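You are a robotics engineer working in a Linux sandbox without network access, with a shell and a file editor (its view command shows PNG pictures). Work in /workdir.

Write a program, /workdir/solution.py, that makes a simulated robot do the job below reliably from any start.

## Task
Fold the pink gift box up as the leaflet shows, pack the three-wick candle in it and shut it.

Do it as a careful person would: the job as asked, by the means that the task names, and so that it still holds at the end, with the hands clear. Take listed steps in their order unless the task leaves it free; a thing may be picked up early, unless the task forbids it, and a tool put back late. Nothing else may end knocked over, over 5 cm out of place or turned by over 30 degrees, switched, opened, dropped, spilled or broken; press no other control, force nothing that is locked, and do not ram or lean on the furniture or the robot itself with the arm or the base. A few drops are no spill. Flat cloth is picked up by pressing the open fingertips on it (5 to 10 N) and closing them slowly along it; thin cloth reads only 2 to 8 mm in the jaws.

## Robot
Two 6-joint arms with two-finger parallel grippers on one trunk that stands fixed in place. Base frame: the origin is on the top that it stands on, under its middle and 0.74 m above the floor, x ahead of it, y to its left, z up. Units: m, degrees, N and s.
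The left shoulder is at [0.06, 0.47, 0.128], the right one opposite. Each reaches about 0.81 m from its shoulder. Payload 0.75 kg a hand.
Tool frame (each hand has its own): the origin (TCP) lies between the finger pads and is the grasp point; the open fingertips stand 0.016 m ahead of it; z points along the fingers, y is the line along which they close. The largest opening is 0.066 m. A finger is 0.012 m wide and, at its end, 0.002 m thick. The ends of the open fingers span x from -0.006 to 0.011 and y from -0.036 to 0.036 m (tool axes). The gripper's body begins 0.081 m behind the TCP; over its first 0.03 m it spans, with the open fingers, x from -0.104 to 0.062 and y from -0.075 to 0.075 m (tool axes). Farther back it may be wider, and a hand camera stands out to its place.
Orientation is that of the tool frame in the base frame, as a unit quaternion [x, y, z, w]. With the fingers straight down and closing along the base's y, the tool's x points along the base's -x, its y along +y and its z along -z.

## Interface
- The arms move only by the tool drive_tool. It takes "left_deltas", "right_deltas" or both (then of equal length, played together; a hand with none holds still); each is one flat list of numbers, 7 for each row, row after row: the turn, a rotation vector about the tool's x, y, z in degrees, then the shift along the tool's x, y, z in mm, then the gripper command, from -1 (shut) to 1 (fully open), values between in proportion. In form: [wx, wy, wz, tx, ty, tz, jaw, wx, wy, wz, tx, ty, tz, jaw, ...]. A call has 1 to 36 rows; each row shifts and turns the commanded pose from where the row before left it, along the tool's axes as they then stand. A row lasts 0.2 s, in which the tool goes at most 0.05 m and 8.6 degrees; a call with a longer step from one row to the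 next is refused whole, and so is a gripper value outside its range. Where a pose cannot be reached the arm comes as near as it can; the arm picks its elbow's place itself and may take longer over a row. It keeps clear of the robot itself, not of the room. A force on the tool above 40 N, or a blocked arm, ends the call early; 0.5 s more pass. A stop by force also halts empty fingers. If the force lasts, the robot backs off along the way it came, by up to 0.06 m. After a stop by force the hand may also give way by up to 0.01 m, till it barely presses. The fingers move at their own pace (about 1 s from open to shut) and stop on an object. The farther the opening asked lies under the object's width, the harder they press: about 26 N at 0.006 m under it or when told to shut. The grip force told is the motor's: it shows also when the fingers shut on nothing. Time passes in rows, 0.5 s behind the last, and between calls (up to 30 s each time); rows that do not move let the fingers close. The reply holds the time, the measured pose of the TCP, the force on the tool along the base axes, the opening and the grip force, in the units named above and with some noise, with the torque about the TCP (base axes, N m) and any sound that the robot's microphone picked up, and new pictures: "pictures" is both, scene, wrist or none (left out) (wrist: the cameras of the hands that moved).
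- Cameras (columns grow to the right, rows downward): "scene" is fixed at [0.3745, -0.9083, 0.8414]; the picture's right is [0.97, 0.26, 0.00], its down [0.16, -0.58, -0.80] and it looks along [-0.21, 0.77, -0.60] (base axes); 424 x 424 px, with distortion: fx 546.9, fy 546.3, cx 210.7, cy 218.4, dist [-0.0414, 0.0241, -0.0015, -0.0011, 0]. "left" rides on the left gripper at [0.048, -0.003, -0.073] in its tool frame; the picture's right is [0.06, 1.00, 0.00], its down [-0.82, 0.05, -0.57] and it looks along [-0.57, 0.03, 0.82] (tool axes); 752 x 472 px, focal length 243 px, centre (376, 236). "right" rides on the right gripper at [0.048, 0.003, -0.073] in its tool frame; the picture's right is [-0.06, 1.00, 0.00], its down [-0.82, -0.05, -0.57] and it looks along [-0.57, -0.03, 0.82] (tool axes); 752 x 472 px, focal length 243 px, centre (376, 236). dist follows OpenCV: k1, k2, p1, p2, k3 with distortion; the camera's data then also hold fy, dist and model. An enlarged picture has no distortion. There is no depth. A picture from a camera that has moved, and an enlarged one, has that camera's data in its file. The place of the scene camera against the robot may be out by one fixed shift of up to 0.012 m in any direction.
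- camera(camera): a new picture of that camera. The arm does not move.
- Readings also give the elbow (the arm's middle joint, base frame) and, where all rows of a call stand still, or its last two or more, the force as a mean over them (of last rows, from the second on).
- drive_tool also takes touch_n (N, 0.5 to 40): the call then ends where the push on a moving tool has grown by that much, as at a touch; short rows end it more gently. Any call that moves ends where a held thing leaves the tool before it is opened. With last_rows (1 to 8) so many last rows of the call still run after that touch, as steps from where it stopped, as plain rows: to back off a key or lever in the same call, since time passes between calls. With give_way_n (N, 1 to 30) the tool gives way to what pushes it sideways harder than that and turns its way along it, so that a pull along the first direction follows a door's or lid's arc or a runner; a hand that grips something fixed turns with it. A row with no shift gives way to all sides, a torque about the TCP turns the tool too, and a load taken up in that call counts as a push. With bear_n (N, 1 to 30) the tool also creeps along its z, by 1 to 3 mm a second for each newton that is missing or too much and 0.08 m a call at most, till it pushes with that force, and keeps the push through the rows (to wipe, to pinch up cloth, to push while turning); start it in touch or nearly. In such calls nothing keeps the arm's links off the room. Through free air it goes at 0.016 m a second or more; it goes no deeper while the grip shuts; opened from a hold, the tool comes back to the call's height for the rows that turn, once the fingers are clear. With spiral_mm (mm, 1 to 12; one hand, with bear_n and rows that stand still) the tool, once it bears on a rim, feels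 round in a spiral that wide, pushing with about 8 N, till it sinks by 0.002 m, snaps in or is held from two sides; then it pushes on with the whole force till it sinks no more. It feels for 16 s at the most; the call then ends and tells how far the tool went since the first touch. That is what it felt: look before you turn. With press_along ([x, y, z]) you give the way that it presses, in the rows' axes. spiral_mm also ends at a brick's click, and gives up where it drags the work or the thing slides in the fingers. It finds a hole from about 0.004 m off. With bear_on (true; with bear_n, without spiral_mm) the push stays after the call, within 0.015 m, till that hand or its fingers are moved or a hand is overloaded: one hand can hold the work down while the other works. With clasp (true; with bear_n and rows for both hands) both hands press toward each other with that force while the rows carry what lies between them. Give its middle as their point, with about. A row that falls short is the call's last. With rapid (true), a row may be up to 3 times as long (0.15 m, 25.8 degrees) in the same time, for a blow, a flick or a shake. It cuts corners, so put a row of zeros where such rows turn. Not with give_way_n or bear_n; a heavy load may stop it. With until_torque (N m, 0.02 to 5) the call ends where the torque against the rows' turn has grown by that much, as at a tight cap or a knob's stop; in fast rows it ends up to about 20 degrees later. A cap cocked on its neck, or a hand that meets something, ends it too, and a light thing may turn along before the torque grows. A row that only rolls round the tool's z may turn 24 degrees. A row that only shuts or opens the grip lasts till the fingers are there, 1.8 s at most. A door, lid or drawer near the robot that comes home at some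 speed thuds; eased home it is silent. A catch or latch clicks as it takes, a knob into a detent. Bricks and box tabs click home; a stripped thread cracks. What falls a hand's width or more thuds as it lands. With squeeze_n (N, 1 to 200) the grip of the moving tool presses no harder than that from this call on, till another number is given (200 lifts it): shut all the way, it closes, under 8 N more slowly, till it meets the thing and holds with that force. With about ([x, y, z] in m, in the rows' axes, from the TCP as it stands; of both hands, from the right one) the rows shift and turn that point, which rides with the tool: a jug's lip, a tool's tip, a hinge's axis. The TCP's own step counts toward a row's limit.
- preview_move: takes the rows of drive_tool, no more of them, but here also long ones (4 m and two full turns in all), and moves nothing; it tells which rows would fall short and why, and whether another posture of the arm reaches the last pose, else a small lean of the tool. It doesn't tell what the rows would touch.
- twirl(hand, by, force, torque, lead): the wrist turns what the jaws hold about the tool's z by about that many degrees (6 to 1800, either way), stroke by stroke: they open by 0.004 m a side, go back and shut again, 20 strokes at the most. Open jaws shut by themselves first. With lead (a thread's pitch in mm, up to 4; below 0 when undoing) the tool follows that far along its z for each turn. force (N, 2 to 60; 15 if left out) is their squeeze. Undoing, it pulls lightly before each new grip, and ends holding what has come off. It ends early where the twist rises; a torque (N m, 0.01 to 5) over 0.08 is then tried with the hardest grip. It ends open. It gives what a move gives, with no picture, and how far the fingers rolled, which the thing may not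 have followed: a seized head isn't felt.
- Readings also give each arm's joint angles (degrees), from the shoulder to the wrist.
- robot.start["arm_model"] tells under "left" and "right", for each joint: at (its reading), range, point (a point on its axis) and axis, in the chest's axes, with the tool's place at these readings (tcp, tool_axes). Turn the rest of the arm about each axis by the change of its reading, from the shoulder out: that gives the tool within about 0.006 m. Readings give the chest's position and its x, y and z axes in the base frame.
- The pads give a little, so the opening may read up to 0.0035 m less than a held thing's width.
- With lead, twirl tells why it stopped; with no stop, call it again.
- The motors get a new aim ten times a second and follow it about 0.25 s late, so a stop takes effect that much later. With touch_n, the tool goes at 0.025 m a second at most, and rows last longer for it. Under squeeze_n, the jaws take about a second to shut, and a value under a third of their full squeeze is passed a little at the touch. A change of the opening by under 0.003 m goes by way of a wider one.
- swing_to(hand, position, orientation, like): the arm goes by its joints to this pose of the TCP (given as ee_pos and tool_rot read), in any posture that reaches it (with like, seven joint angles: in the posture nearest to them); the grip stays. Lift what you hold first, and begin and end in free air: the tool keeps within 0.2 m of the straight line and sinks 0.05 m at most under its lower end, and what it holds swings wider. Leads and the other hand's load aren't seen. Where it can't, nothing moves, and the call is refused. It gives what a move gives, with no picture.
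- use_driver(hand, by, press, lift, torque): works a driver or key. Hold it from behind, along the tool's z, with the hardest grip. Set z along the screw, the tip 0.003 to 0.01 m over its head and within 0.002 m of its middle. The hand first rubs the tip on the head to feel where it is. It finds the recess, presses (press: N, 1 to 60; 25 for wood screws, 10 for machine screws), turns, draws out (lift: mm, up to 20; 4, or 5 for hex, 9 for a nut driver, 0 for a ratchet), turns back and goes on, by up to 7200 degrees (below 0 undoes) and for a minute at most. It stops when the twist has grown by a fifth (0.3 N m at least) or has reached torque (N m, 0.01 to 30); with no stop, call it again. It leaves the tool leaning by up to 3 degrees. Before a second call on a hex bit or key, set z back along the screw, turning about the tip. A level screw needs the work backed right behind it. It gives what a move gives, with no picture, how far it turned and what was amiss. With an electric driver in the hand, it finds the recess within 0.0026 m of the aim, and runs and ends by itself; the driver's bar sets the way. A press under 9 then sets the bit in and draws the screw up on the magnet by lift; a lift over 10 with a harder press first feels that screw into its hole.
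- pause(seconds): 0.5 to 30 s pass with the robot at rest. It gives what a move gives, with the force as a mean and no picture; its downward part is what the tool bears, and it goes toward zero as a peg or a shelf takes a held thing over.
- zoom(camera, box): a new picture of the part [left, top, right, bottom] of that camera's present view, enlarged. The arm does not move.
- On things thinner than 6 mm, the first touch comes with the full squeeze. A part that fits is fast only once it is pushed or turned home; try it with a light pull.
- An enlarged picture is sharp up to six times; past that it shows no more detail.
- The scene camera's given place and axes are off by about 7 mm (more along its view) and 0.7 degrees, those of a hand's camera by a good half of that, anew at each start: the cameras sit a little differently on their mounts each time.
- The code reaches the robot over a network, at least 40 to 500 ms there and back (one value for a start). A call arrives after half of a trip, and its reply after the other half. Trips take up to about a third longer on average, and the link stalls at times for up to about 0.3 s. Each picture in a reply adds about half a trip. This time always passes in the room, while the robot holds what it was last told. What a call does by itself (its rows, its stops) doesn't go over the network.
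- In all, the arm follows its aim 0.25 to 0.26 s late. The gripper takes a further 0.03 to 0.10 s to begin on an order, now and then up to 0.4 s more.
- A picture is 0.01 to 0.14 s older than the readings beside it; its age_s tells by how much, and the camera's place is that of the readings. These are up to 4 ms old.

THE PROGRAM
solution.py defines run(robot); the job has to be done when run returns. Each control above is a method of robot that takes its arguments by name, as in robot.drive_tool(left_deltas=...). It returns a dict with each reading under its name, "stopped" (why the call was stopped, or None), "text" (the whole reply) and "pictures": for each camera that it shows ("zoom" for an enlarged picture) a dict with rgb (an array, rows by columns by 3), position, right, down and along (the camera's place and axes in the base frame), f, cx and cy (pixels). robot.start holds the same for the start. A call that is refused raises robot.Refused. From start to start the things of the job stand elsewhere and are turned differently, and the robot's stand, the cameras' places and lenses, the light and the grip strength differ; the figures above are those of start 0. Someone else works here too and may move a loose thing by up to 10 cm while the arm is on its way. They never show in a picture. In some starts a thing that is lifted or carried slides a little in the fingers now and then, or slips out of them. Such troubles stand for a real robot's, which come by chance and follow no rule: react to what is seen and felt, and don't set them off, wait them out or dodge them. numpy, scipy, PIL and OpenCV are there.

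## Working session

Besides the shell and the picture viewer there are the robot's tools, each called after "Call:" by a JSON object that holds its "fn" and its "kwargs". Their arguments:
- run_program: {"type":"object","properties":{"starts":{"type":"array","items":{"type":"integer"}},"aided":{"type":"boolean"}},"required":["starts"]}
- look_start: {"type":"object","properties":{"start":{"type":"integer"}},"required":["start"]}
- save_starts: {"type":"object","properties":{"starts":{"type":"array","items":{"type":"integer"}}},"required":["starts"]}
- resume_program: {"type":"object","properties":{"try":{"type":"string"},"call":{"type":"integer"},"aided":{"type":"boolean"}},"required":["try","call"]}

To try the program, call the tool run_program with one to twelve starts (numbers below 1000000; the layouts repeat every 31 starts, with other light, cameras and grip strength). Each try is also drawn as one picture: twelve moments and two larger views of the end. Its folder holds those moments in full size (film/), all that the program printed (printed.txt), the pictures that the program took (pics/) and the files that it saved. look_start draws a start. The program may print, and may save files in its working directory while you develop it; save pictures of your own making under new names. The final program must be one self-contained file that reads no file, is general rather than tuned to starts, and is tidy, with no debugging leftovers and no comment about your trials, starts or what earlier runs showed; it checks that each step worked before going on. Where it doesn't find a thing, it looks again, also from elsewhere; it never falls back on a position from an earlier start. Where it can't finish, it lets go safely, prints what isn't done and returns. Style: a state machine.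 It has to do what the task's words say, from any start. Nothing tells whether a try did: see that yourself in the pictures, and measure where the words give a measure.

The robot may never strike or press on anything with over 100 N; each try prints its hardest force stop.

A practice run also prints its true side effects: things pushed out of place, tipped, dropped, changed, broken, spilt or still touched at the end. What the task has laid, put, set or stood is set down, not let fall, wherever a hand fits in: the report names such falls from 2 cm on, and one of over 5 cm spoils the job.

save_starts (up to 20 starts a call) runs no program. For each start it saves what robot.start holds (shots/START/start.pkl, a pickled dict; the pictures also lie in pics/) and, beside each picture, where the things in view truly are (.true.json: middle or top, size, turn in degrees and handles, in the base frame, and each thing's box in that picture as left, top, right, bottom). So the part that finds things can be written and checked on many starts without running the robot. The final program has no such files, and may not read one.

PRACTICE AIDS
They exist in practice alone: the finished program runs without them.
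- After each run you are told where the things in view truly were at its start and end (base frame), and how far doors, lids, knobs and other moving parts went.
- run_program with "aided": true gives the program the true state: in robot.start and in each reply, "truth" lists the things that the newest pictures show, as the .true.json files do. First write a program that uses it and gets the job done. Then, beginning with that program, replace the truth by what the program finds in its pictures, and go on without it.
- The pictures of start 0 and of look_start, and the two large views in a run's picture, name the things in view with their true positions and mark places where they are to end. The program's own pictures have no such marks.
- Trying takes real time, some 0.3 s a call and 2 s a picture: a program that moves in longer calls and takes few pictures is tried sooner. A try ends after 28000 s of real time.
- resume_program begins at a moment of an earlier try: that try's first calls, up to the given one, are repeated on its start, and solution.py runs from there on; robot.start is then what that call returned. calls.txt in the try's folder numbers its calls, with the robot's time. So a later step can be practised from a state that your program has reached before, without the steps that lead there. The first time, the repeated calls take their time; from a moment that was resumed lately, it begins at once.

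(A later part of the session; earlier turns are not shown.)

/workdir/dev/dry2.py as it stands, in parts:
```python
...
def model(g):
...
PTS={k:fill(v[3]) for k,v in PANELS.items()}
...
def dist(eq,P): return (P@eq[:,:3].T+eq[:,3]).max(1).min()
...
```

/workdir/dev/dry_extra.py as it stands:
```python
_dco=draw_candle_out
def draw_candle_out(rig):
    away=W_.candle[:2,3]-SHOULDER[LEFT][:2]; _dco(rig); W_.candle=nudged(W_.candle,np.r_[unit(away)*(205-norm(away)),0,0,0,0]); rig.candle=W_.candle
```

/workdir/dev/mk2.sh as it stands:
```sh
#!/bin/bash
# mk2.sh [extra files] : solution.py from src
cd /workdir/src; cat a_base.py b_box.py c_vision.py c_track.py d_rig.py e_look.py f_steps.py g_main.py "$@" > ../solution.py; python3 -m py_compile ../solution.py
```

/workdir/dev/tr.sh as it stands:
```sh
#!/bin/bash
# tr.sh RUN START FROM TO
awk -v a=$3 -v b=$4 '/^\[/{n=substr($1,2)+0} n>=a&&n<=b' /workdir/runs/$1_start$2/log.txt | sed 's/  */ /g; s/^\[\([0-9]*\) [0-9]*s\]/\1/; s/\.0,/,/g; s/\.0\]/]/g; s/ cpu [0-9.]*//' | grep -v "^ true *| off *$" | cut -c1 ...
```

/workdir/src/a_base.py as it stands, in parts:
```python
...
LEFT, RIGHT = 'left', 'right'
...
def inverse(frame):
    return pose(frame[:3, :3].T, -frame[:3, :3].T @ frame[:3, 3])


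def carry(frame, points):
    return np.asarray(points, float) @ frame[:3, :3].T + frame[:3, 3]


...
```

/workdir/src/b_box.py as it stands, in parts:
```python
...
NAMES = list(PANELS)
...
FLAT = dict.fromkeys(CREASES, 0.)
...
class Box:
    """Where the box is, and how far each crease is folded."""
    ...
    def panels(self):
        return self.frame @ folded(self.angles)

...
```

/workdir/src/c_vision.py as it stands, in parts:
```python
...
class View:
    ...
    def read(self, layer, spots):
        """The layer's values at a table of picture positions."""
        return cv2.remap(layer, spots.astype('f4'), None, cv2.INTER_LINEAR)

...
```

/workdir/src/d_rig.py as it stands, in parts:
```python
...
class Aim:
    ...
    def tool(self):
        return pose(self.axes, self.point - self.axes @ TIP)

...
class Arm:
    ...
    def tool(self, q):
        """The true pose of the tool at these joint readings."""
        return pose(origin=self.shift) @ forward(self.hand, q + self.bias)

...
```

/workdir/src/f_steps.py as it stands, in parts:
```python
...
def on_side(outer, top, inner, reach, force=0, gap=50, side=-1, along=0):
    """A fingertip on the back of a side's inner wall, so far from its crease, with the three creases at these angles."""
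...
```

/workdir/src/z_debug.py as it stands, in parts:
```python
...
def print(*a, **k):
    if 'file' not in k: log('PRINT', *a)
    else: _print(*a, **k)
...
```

```bash
cd /workdir && dev/mk2.sh && cat > dev/t.py <<'E'
import sys; sys.argv=['x']; __name__='x'
exec(open('/workdir/dev/dry2.py').read())
def clear(aim,angles,parts,hand=LEFT):
    B=Box(np.eye(4),{**FLAT,**angles}).panels(); T=aim.tool(); best=(99,'')
    for k,p in enumerate(NAMES):
        if p in parts:
            Q=carry(inverse(T)@B[k],PTS[p])
            for n,(V,eq,S,_) in model(aim.gap).items(): best=min(best,(round(dist(eq,Q)-1.5),n+'/'+p))
    return best
if 1:
  A={'back':89,'lid':2,'left wing':16,'front':90}
  for st in ((32,20,0,66),(42,22,0,34),(60,35,3,32),(73,42,4,32),(86,50,6,33),(90,70,10,35),(90,90,12,37,2,48),(90,90,30,39,2,44),(90,90,64,40,0,28),(90,90,90,40,0,12)):
    a=on_side(*st); print(st,a.point.round(),clear(a,A,('lid','left wing','tuck')),clear(a,{**A,'back':82,'left wing':13},('lid','left wing','tuck')))
  for st in ((45, 4, 4, 32, 1), (65, 5, 5, 33, 1), (86, 8, 7, 34, 1), (90, 25, 9, 35, 2), (90, 55, 9, 36, 2)):
    a=on_side(*st,gap=40,side=1); print(st,a.point.round(),clear(a,A,('lid','left wing','tuck')))
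E
python3 dev/t.py; dev/tr.sh 067 11 227 260; dev/tr.sh 067 11 282 366 | grep -v "true\|track" | cut -c1-130
```

```text
(32, 20, 0, 66) [ 11. 198.  69.] (75, 'f-/left wing') (85, 'f-/left wing')
(42, 22, 0, 34) [  9. 167.  57.] (55, 'f-/left wing') (65, 'f-/left wing')
(60, 35, 3, 32) [  5. 134.  74.] (41, 'f-/left wing') (55, 'f+/left wing')
(73, 42, 4, 32) [  3. 111.  79.] (39, 'f+/left wing') (50, 'cam/left wing')
(86, 50, 6, 33) [ 3. 87. 74.] (25, 'cam/lid') (33, 'cam/lid')
(90, 70, 10, 35) [ 3. 72. 60.] (12, 'cam/left wing') (21, 'cam/left wing')
(90, 90, 12, 37, 2, 48) [ 3. 69. 46.] (10, 'cam/left wing') (22, 'cam/left wing')
(90, 90, 30, 39, 2, 44) [ 3. 69. 36.] (12, 'cam/left wing') (22, 'cam/left wing')
(90, 90, 64, 40, 0, 28) [ 3. 76. 21.] (11, 'cam/left wing') (22, 'cam/left wing')
(90, 90, 90, 40, 0, 12) [ 3. 85. 16.] (11, 'cam/left wing') (20, 'cam/left wing')
(45, 4, 4, 32, 1) [ 10. 137.  83.] (42, 'f-/left wing')
(65, 5, 5, 33, 1) [  8. 109. 101.] (41, 'f+/left wing')
(86, 8, 7, 34, 1) [  5.  71. 106.] (32, 'cam/tuck')
(90, 25, 9, 35, 2) [  3.  49. 100.] (19, 'cam/tuck')
(90, 55, 9, 36, 2) [ 3. 32. 83.] (16, 'cam/lid')
227 track 3 prior [216.9, 2, 1] got [214.9, 3.3, -0.5] true [213, 1, 0] 
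 true Rout=46 Rtop=21 bac=82 | off tuc=-4
227 == roll_side right
229 . right_back_wall:1164 | r g0 e[-1,-1,1] F[-1,-10,1]
230 . right_back_wall:1165 Rfear=88 fro=93 Rbear=88 bac=93 Rwin=36 lid=8 | l g2 e[1,2,0] F[-3,4,10] | r g0 e[2,0,0] F[-9,-8,-1]
231 . right_back_wall:1166 fro=90 Rbear=84 bac=88 Rwin=15 lid=2 | l g2 e[0,2,0] F[-2,-1,13] | r g0 e[0,0,1] F[5,10,-2]
232 . right_back_wall:1167 Rfear=85 | r g0 e[1,0,2] F[-8,-4,-1]
234 . right_back_wall:1168 | l g2 e[1,2,0] F[-2,-1,14] | r g66 e[0,2,-1] F[1,-2,-3]
235 track 3 prior [214.9, 3.3, -0.5] got [215.3, 3.7, -0.4] true [213, 2, 0] 
 true Rout=44 Rbear=84 bac=88 Rwin=15 | off tuc=-4
237 . roll_side:1239 | r g50 e[0,0,0] F[0,-2,4]
238 . roll_side:1241 Rfear=89 Rout=89 Rtop=79 Rinn=45 Rbear=92 bac=82 Rwin=14 | l g2 e[1,2,0] F[0,-3,14] | r g49 e[3,3,-3] F[-4,-7,1]
239 . roll_side:1243 Rtop=83 Rinn=57 Rbear=89 | r g37 e[2,0,-2] F[-5,-8,2]
240 STOP go stopped in row 2 (right hand): the held thing left the tool; the commanded pose is now the measured one
240 . roll_side:1243 Rtop=85 Rinn=69 | r g29 e[1,0,0] F[-3,-5,-2]
241 STOP go stopped in row 2 (right hand): the held thing left the tool; the commanded pose is now the measured one
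241 . roll_side:1243 Rtop=76 Rinn=88 | r g20 e[2,0,3] F[-2,-4,1]
242 . roll_side:1245 Rinn=93 | r g16 e[2,-5,5] F[6,15,-1]
243 . roll_side:1245 | r g15 e[2,-5,7] F[-2,1,11]
244 . roll_side:1245 | r g16 e[3,-5,7] F[-4,1,11]
245 . roll_side:1247 Rtop=70 Rinn=108 | r g40 e[3,-2,4] F[8,10,-1]
247 . roll_side:1248 | l g2 e[2,3,0] F[0,2,0] | r g66 e[-1,1,-6] F[2,4,-5]
248 track 3 prior [215.3, 3.7, -0.4] got [216.6, 4.7, -0.5] true [215, 2, 0] 
 true Rfear=90 Rout=90 Rtop=70 Rinn=108 Rbear=89 bac=84 | off Rbear=-6 tuc=-4
248 == seat_side right
250 . seat_side:1257 | r g66 e[1,1,-3] F[-3,-4,-3]
250 track 1 prior [216.6, 4.7, -0.5] got [217.7, 5.8, -0.5] true [215, 2, 0] 
 true Rfear=87 Rout=51 Rtop=46 Rinn=63 Rbear=81 | off tuc=-4
251 . seat_side:1258 | r g0 e[-1,-2,-1] F[1,0,6]
252 . seat_side:1260 Rtop=49 Rinn=70 Rbear=83 | r g0 e[0,-1,0] F[1,2,12]
253 . seat_side:1260 Rtop=42 Rinn=79 | r g0 e[0,-2,-1] F[3,10,21]
254 . seat_side:1260 Rinn=80 | r g0 e[0,-2,-1] F[-1,7,20]
255 . seat_side:1263 Rtop=45 Rinn=68 | r g0 e[-1,1,-7] F[0,2,-7]
256 . seat_side:1263 Rinn=63 | r g0 e[2,0,-4] F[7,11,-1]
258 . seat_side:1266 | l g2 e[2,3,0] F[-1,0,0] | r g66 e[-1,0,-4] F[4,5,-1]
259 track 3 prior [216.6, 4.7, -0.5] got [216.8, 4.4, -0.5] true [215, 2, 0] 
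 true | off Rout=40 tuc=-4
259 == roll_side right
282 == roll_side right
284 . hold:1106 | l g66 e[-1,2,-4] F[-5,4,-4]
285 . hold:1107 | l g44 e[0,0,0] F[-6,11,2]
286 . hold:1108 fro=89 bac=86 box[220, -5, -1] | l g2 e[1,-1,-2] F[8,-11,-1]
287 . hold:1115 box[214, -2, 0] | l g2 e[2,0,-2] F[9,-12,0]
288 . hold:1116 | l g2 e[1,0,-1] F[4,-7,11]
289 . hold:1117 | l g2 e[1,0,-1] F[3,-7,11] | r g66 e[0,0,-3] F[4,4,-1]
292 . right_back_wall:1164 Rbear=82 | r g0 e[1,0,0] F[0,-10,1]
293 . right_back_wall:1165 Rfear=88 fro=92 Rtop=51 Rinn=69 Rbear=88 bac=92 Rwin=35 lid=6 box[216, -2, 2] | l g2 e[2,1,-1] F[2,0,9]
294 . right_back_wall:1166 fro=90 Rtop=46 Rinn=63 Rbear=85 bac=88 Rwin=16 lid=2 | l g2 e[2,1,-1] F[3,-3,13] | r g0 e[0,1,1] F[7,10
295 . right_back_wall:1167 | r g0 e[0,0,1] F[-7,-4,-1]
297 . right_back_wall:1168 | l g2 e[1,1,-1] F[3,-2,13] | r g45 e[0,2,-2] F[-1,-2,-6]
300 . roll_side:1239 | r g66 e[0,0,-1] F[1,-2,5]
301 . roll_side:1241 Rfear=89 Rout=82 Rtop=47 Rinn=83 Rbear=88 | l g2 e[1,1,-1] F[4,-9,12] | r g44 e[5,4,-2] F[-5,-10,2]
302 . roll_side:1243 Rout=86 Rtop=55 Rinn=88 | r g37 e[4,0,-2] F[-6,-10,1]
303 . roll_side:1243 Rout=88 Rtop=66 Rinn=93 | r g28 e[2,2,-3] F[0,1,5]
304 . roll_side:1243 Rtop=73 Rinn=99 | r g20 e[2,3,-6] F[6,13,-2]
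305 . roll_side:1245 Rtop=71 Rinn=109 | r g9 e[1,-2,-5] F[7,18,0]
306 . roll_side:1245 Rtop=73 Rinn=107 | r g9 e[1,-2,-3] F[4,13,9]
307 . roll_side:1245 | r g9 e[2,-2,-2] F[1,10,10]
308 . roll_side:1247 Rinn=104 | r g40 e[2,0,-4] F[7,10,-2]
310 . roll_side:1248 | l g2 e[1,2,-1] F[1,-6,10] | r g66 e[1,1,-5] F[2,5,-5]
311 == seat_side right
313 . seat_side:1257 | r g66 e[1,2,-3] F[-4,-7,-4]
314 . seat_side:1258 | r g0 e[-1,1,0] F[1,0,5]
315 heard: click, click
315 . seat_side:1260 Rtop=85 Rinn=96 | r g0 e[1,0,-2] F[4,5,17]
316 . seat_side:1260 Rtop=89 Rinn=92 | r g0 e[1,0,-3] F[-2,3,20]
317 . seat_side:1263 Rtop=88 | r g0 e[1,1,-7] F[1,2,-7]
318 . seat_side:1263 | r g0 e[2,2,-5] F[8,10,-1]
320 . seat_side:1266 | l g2 e[1,2,-1] F[0,-4,12] | r g44 e[-1,0,-4] F[5,4,-2]
321 == raise_side left
322 . let_go:1093 | l g30 e[0,-2,-2] F[8,-9,-1]
325 . hold:1106 | r g66 e[0,2,-2] F[-2,-4,-4]
326 . hold:1107 | r g44 e[1,-1,0] F[-6,-9,2]
327 . hold:1108 box[215, 0, 1] | r g2 e[1,-3,0] F[-2,-3,2]
328 . hold:1115 box[213, -4, 0] | r g2 e[0,-2,1] F[7,12,1]
329 . hold:1116 | r g2 e[0,-2,2] F[6,8,15]
330 . hold:1117 | l g66 e[-1,1,-3] F[3,0,-4] | r g2 e[0,-2,2] F[6,8,15]
333 . raise_side:1205 | l g51 e[1,-1,2] F[2,-1,5]
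334 . raise_side:1206 box[212, -7, 1] | r g2 e[-1,1,-6] F[0,1,-8]
335 . raise_side:1207 | l g51 e[2,0,1] F[-6,7,2]
336 . raise_side:1209 Lout=23 Linn=7 Ltop=8 | l g51 e[0,0,-1] F[-2,1,-9] | r g2 e[-1,0,2] F[3,7,13]
337 . raise_side:1210 Lfear=90 Lout=90 Lbear=90 Linn=13 Ltop=48 | l g40 e[0,0,-1] F[-7,12,0] | r g2 e[-1,0,1] F[2,1,17]
338 . raise_side:1212 Lfear=86 Lout=46 Linn=2 Ltop=21 | l g41 e[2,0,0] F[8,-9,-2] | r g2 e[-1,0,1] F[3,3,16]
339 . raise_side:1214 | l g41 e[0,1,0] F[-2,-1,-8]
341 . raise_side:1215 | l g66 e[-2,3,-6] F[0,1,-5] | r g2 e[-1,0,1] F[2,3,16]
342 == roll_side left
344 . roll_side:1239 | l g50 e[1,-1,0] F[2,0,6]
345 . roll_side:1241 Lfear=90 Lout=90 Linn=23 Ltop=99 | l g45 e[3,3,-2] F[-5,7,2] | r g2 e[-1,0,1] F[-3,2,15]
346 . roll_side:1243 Linn=38 | l g38 e[2,0,-1] F[-7,11,0]
347 STOP go stopped in row 2 (left hand): the held thing left the tool; the commanded pose is now the measured one
347 . roll_side:1243 Linn=58 | l g27 e[1,2,-1] F[0,-2,1]
348 . roll_side:1243 Linn=62 | l g22 e[1,-2,2] F[6,-14,1]
349 . roll_side:1245 | l g22 e[1,-6,4] F[8,-19,-1]
350 . roll_side:1245 | l g22 e[1,-5,6] F[3,-12,8]
351 . roll_side:1245 | l g22 e[2,-6,8] F[1,-10,15]
352 . roll_side:1247 Lfear=87 Lout=51 Linn=34 Ltop=57 | l g40 e[-1,0,5] F[7,-11,2]
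354 . roll_side:1248 | l g66 e[0,0,-3] F[3,-5,-3] | r g2 e[-2,-1,2] F[0,0,-1]
355 == seat_side left
357 . seat_side:1257 | l g66 e[-1,2,-5] F[-5,6,-5]
358 . seat_side:1258 Linn=38 Ltop=67 | l g0 e[0,0,-1] F[3,-1,4]
359 . seat_side:1260 Lbear=85 Linn=46 Ltop=73 | l g0 e[2,1,-2] F[3,-4,14]
360 . seat_side:1260 Linn=48 Ltop=71 | l g0 e[2,1,-2] F[-1,-5,19]
361 . seat_side:1260 | l g0 e[2,2,-2] F[1,-10,24]
362 . seat_side:1263 Linn=39 Ltop=67 | l g0 e[1,2,-5] F[-2,3,-7]
363 . seat_side:1263 Linn=34 Ltop=57 | l g0 e[2,0,-2] F[8,-11,1]
365 . seat_side:1266 | l g47 e[0,0,-3] F[3,-2,-3] | r g2 e[-2,0,2] F[0,1,1]
366 == seat_side left
```

```bash
cd /workdir; ls; wc -l src/*.py
```

```text
__pycache__
dev
geo.py
pics
runs
shots
solution.py
src
start0
  131 src/a_base.py
  122 src/b_box.py
    7 src/c_track.py
  240 src/c_vision.py
  262 src/d_rig.py
  147 src/e_look.py
  657 src/f_steps.py
   87 src/g_main.py
   17 src/x_prev.py
  105 src/z_debug.py
 1775 total
```

```bash
cd /workdir; cat src/a_base.py src/b_box.py
```

```text
"""Folds the pink gift box, packs the three-wick candle in it and shuts it.

Lengths are in mm, angles in degrees (joint angles in radians), forces in N. The box frame has its origin under
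the middle of the box's floor, u toward the front wall and v toward the left wall. Moves are written for the left
hand and mirrored for the right one.
"""
import re
from dataclasses import dataclass, replace

import cv2
import numpy as np
from scipy.optimize import least_squares
from scipy.spatial.transform import Rotation

LEFT, RIGHT = 'left', 'right'
HANDS = (LEFT, RIGHT)
SIDE = {LEFT: 1, RIGHT: -1}
OTHER = {LEFT: RIGHT, RIGHT: LEFT}
X, Y, Z = np.eye(3)
rad, deg, norm = np.radians, np.degrees, np.linalg.norm


class Trouble(Exception):
    """A step did not go as it should."""


# ---------------------------------------------------------------------------------------------------- geometry

def sin(angle):
    return np.sin(rad(angle))


def cos(angle):
    return np.cos(rad(angle))


def vec(*parts):
    return np.array(parts, float)


def unit(vectors):
    return vectors / (norm(vectors, axis=-1, keepdims=True) + 1e-12)


def rot(vector):
    """The matrix of a rotation vector given in radians."""
    return cv2.Rodrigues(np.asarray(vector, float))[0]


def rotvec(matrix):
    return Rotation.from_matrix(matrix).as_rotvec()


def pose(axes=np.eye(3), origin=(0, 0, 0)):
    frame = np.eye(4)
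    frame[:3, :3], frame[:3, 3] = axes, origin
    return frame


def place(x, y, turn):
    """A frame that lies on the table."""
    return pose(rot(Z * rad(turn)), (x, y, 0))


def heading(frame):
    return deg(np.arctan2(frame[1, 0], frame[0, 0]))


def inverse(frame):
    return pose(frame[:3, :3].T, -frame[:3, :3].T @ frame[:3, 3])


def carry(frame, points):
    return np.asarray(points, float) @ frame[:3, :3].T + frame[:3, 3]


def nudged(frame, step):
    """The frame shifted by step[:3] and turned about its own origin by step[3:] degrees."""
    return pose(rot(rad(step[3:])) @ frame[:3, :3], frame[:3, 3] + step[:3])


def offset(frame, start):
    """The step by which start is nudged into frame."""
    return np.r_[frame[:3, 3] - start[:3, 3], deg(rotvec(frame[:3, :3] @ start[:3, :3].T))]


# --------------------------------------------------------------------------------------------------- arm model

SHOULDER = {hand: vec(60, 470 * SIDE[hand], 128) for hand in HANDS}
FLANGE = np.array([[0., 0, 1], [0, 1, 0], [-1, 0, 0]])
TIP = vec(4.5, 0, 16)
STIFFNESS = vec(43, 265, 227, 10.4, 37, 10.4)
FRICTION = rad([[-.2, -1.7, -.8, -.2, -.2, -.25], [.2, -.15, .3, .2, .3, .2]])


def forward(hand, q):
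    upper = rot(Z * q[0]) @ rot(Y * q[1])
    fore = upper @ rot(Y * (q[2] - np.pi / 2))
    wrist = fore @ rot(X * q[3]) @ rot(Y * q[4]) @ rot(X * q[5])
    return pose(wrist @ FLANGE, SHOULDER[hand] + upper @ (60, 0, 300) + fore[:, 0] * 300 + wrist[:, 0] * 200)


def postures(hand, tool):
    """The joint angles that reach a pose of the tool: with the wrist bent down, and with it bent up."""
    wrist = tool[:3, 3] - 200 * tool[:3, 2] - SHOULDER[hand]
    upper, crook = np.hypot(60, 300), np.arctan2(60, 300)
    reach = min(norm(wrist), upper + 299.9)
    waist = np.arctan2(wrist[1], wrist[0])
    shoulder = (np.arctan2(norm(wrist[:2]), wrist[2]) - crook
                - np.arccos((upper ** 2 + reach ** 2 - 300 ** 2) / (2 * upper * reach)))
    elbow = np.pi + crook - np.arccos((upper ** 2 + 300 ** 2 - reach ** 2) / (2 * upper * 300))
    m = (rot(Z * waist) @ rot(Y * (shoulder + elbow - np.pi / 2))).T @ tool[:3, :3] @ FLANGE.T
    return [vec(waist, shoulder, elbow, np.arctan2(s * m[1, 0], -s * m[2, 0]),
                s * np.arccos(np.clip(m[0, 0], -1, 1)), np.arctan2(s * m[0, 1], s * m[0, 2])) for s in (1, -1)]


def nearest_posture(hand, tool, near):
    return min(postures(hand, tool), key=lambda q: abs(q - near).sum())


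def jacobian(hand, q):
    """Motion of the fingertips (m, radians) for a radian of each joint."""
    tool = forward(hand, q)
    columns = []
    for step in np.eye(6) * 1e-5:
        change = (forward(hand, q + step) - tool) * 1e5
        spin = change[:3, :3] @ tool[:3, :3].T
        columns.append([*carry(change, TIP) / 1000, spin[2, 1], spin[0, 2], spin[1, 0]])
    return np.array(columns).T


# --------------------------------------------------------------------------------------------------- box model

def box_panels():
    """For each panel: its parent, a point of its crease, the way it points from there and its outline, all flat."""
    def both_halves(half):
        return half + [(u, -v) for u, v in half[::-1]]

    panels = {
        'floor': (None, (0, 0), (1, 0), both_halves([(54, 88.3), (-54, 88.3)])),
        'front': ('floor', (54, 0), (1, 0), both_halves([(96, 2), (97.5, 6), (101, 9.5), (106, 11), (106, 85.3),
                                                         (54, 85.3)])),
        'back': ('floor', (-54, 0), (-1, 0), both_halves([(-54, 85.3), (-107, 85.3)])),
        'lid': ('back', (-107, 0), (-1, 0), both_halves([(-107, 77), (-211.7, 77)])),
        'tuck': ('lid', (-211.7, 0), (-1, 0), both_halves([(-211.7, 73.3), (-236, 73.3), (-244, 71.5),
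                                                           (-251.5, 66.5), (-256, 60), (-258, 52)]))}
    ear = [(56.5, 85), (103.8, 85), (102.3, 109), (88.3, 134), (60, 134), (56.5, 130.5)]
    wing = [(-109.5, 77), (-110.5, 85), (-114, 92), (-120, 99), (-128, 106), (-140, 114), (-153, 121.3),
            (-189, 121.3), (-204.5, 77)]
    inner = [(50.5, 148.1), (48, 198), (38, 198), (38, 201), (18, 201), (18, 198)]
    for side, sign in SIDE.items():
        for name, parent, crease, outline in (
                ('front ear', 'front', 85, ear),
                ('back ear', 'back', 85, [(-u, v) for u, v in ear[::-1]]),
                ('wing', 'lid', 77, wing),
                ('outer', 'floor', 88.3, [(55, 88.3), (55, 141.3), (-55, 141.3), (-55, 88.3)]),
                ('top', f'{side} outer', 141.3, [(50.5, 141.3), (50.5, 148.1), (-50.5, 148.1), (-50.5, 141.3)]),
                ('inner', f'{side} top', 148.1, inner + [(-u, v) for u, v in inner[::-1]])):
            panels[f'{side} {name}'] = (parent, (0, crease * sign), (0, sign),
                                        [(u, v * sign) for u, v in outline[::sign]])
    return panels


PANELS = box_panels()
NAMES = list(PANELS)
CREASES = NAMES[1:]
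FLAT = dict.fromkeys(CREASES, 0.)
CREASE_POINT = np.array([(*point, 1.5) for _, point, _, _ in PANELS.values()])
CREASE_AXIS = np.array([(way[1], -way[0], 0.) for _, _, way, _ in PANELS.values()])
PARENT = [NAMES.index(parent or 'floor') for parent, *_ in PANELS.values()]
CANDLE = vec(125, 52, 34)


def folded(angles):
    """For each panel, the frame that takes its flat outline to its place in the box frame."""
    frames = [np.eye(4)]
    for k, name in enumerate(CREASES, 1):
        turn = rot(CREASE_AXIS[k] * rad(angles[name]))
        frames.append(frames[PARENT[k]] @ pose(turn, CREASE_POINT[k] - turn @ CREASE_POINT[k]))
    return np.array(frames)


def panel_chart():
    """The number of the panel at each half millimetre of the flat blank; -1 beside it."""
    chart = np.full((1200, 1200), -1, 'i2')
    for k, (*_, outline) in enumerate(PANELS.values()):
        cv2.fillPoly(chart, [np.round(np.array(outline)[:, ::-1] * 2 + 600).astype('i4')], k)
    return chart


CHART = panel_chart()


def panel_at(points):
    index = np.clip(np.round(points[..., :2] * 2 + 600), 0, 1199).astype(int)
    return CHART[index[..., 0], index[..., 1]]


def along_outline(outline, spacing):
    """Evenly spread points of a counter-clockwise outline, and the outward normal at each."""
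    points, normals = [], []
    for start, end in zip(np.array(outline, float), np.roll(outline, -1, 0)):
        count = max(1, round(norm(end - start) / spacing))
        points += [(*start + (end - start) * (k + .5) / count, 0) for k in range(count)]
        normals += [np.cross((*unit(end - start), 0), Z)] * count
    return np.array(points), np.array(normals)


def rim_samples():
    """Points on all panels' rims: place, normal, panel, and the crease that they lie on (0 on a cut edge)."""
    samples = []
    for k, (*_, outline) in enumerate(PANELS.values()):
        points, normals = along_outline(outline, 4)
        beside = panel_at(points + .8 * normals)
        crease = [k if j == PARENT[k] else j if j > 0 and PARENT[j] == k else 0 for j in beside]
        samples.append((points, normals, np.full(len(points), k), crease))
    return [np.concatenate(column) for column in zip(*samples)]


def turned_by():
    """Table of which crease (column) moves which panel (row)."""
    table = np.eye(len(NAMES))
    for k in range(1, len(NAMES)):
        table[k] += table[PARENT[k]]
    return table[:, 1:]


RIM, RIM_NORMAL, RIM_PANEL, RIM_CREASE = rim_samples()
TURNED_BY = turned_by()
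FACE = np.array([(u, v, 1.5) for u in range(-250, 110, 14) for v in range(-196, 200, 14)])
FACE = FACE[panel_at(FACE) >= 0]


@dataclass
class Box:
    """Where the box is, and how far each crease is folded."""
    frame: np.ndarray
    angles: dict

    def bent(self, angles):
        return Box(self.frame, {**self.angles, **angles})

    def panels(self):
        return self.frame @ folded(self.angles)

    def face_points(self):
        return on_panels(self.panels()[panel_at(FACE)], FACE)


def on_panels(frames, points):
    return np.einsum('nij,nj->ni', frames[:, :3, :3], points) + frames[:, :3, 3]
```

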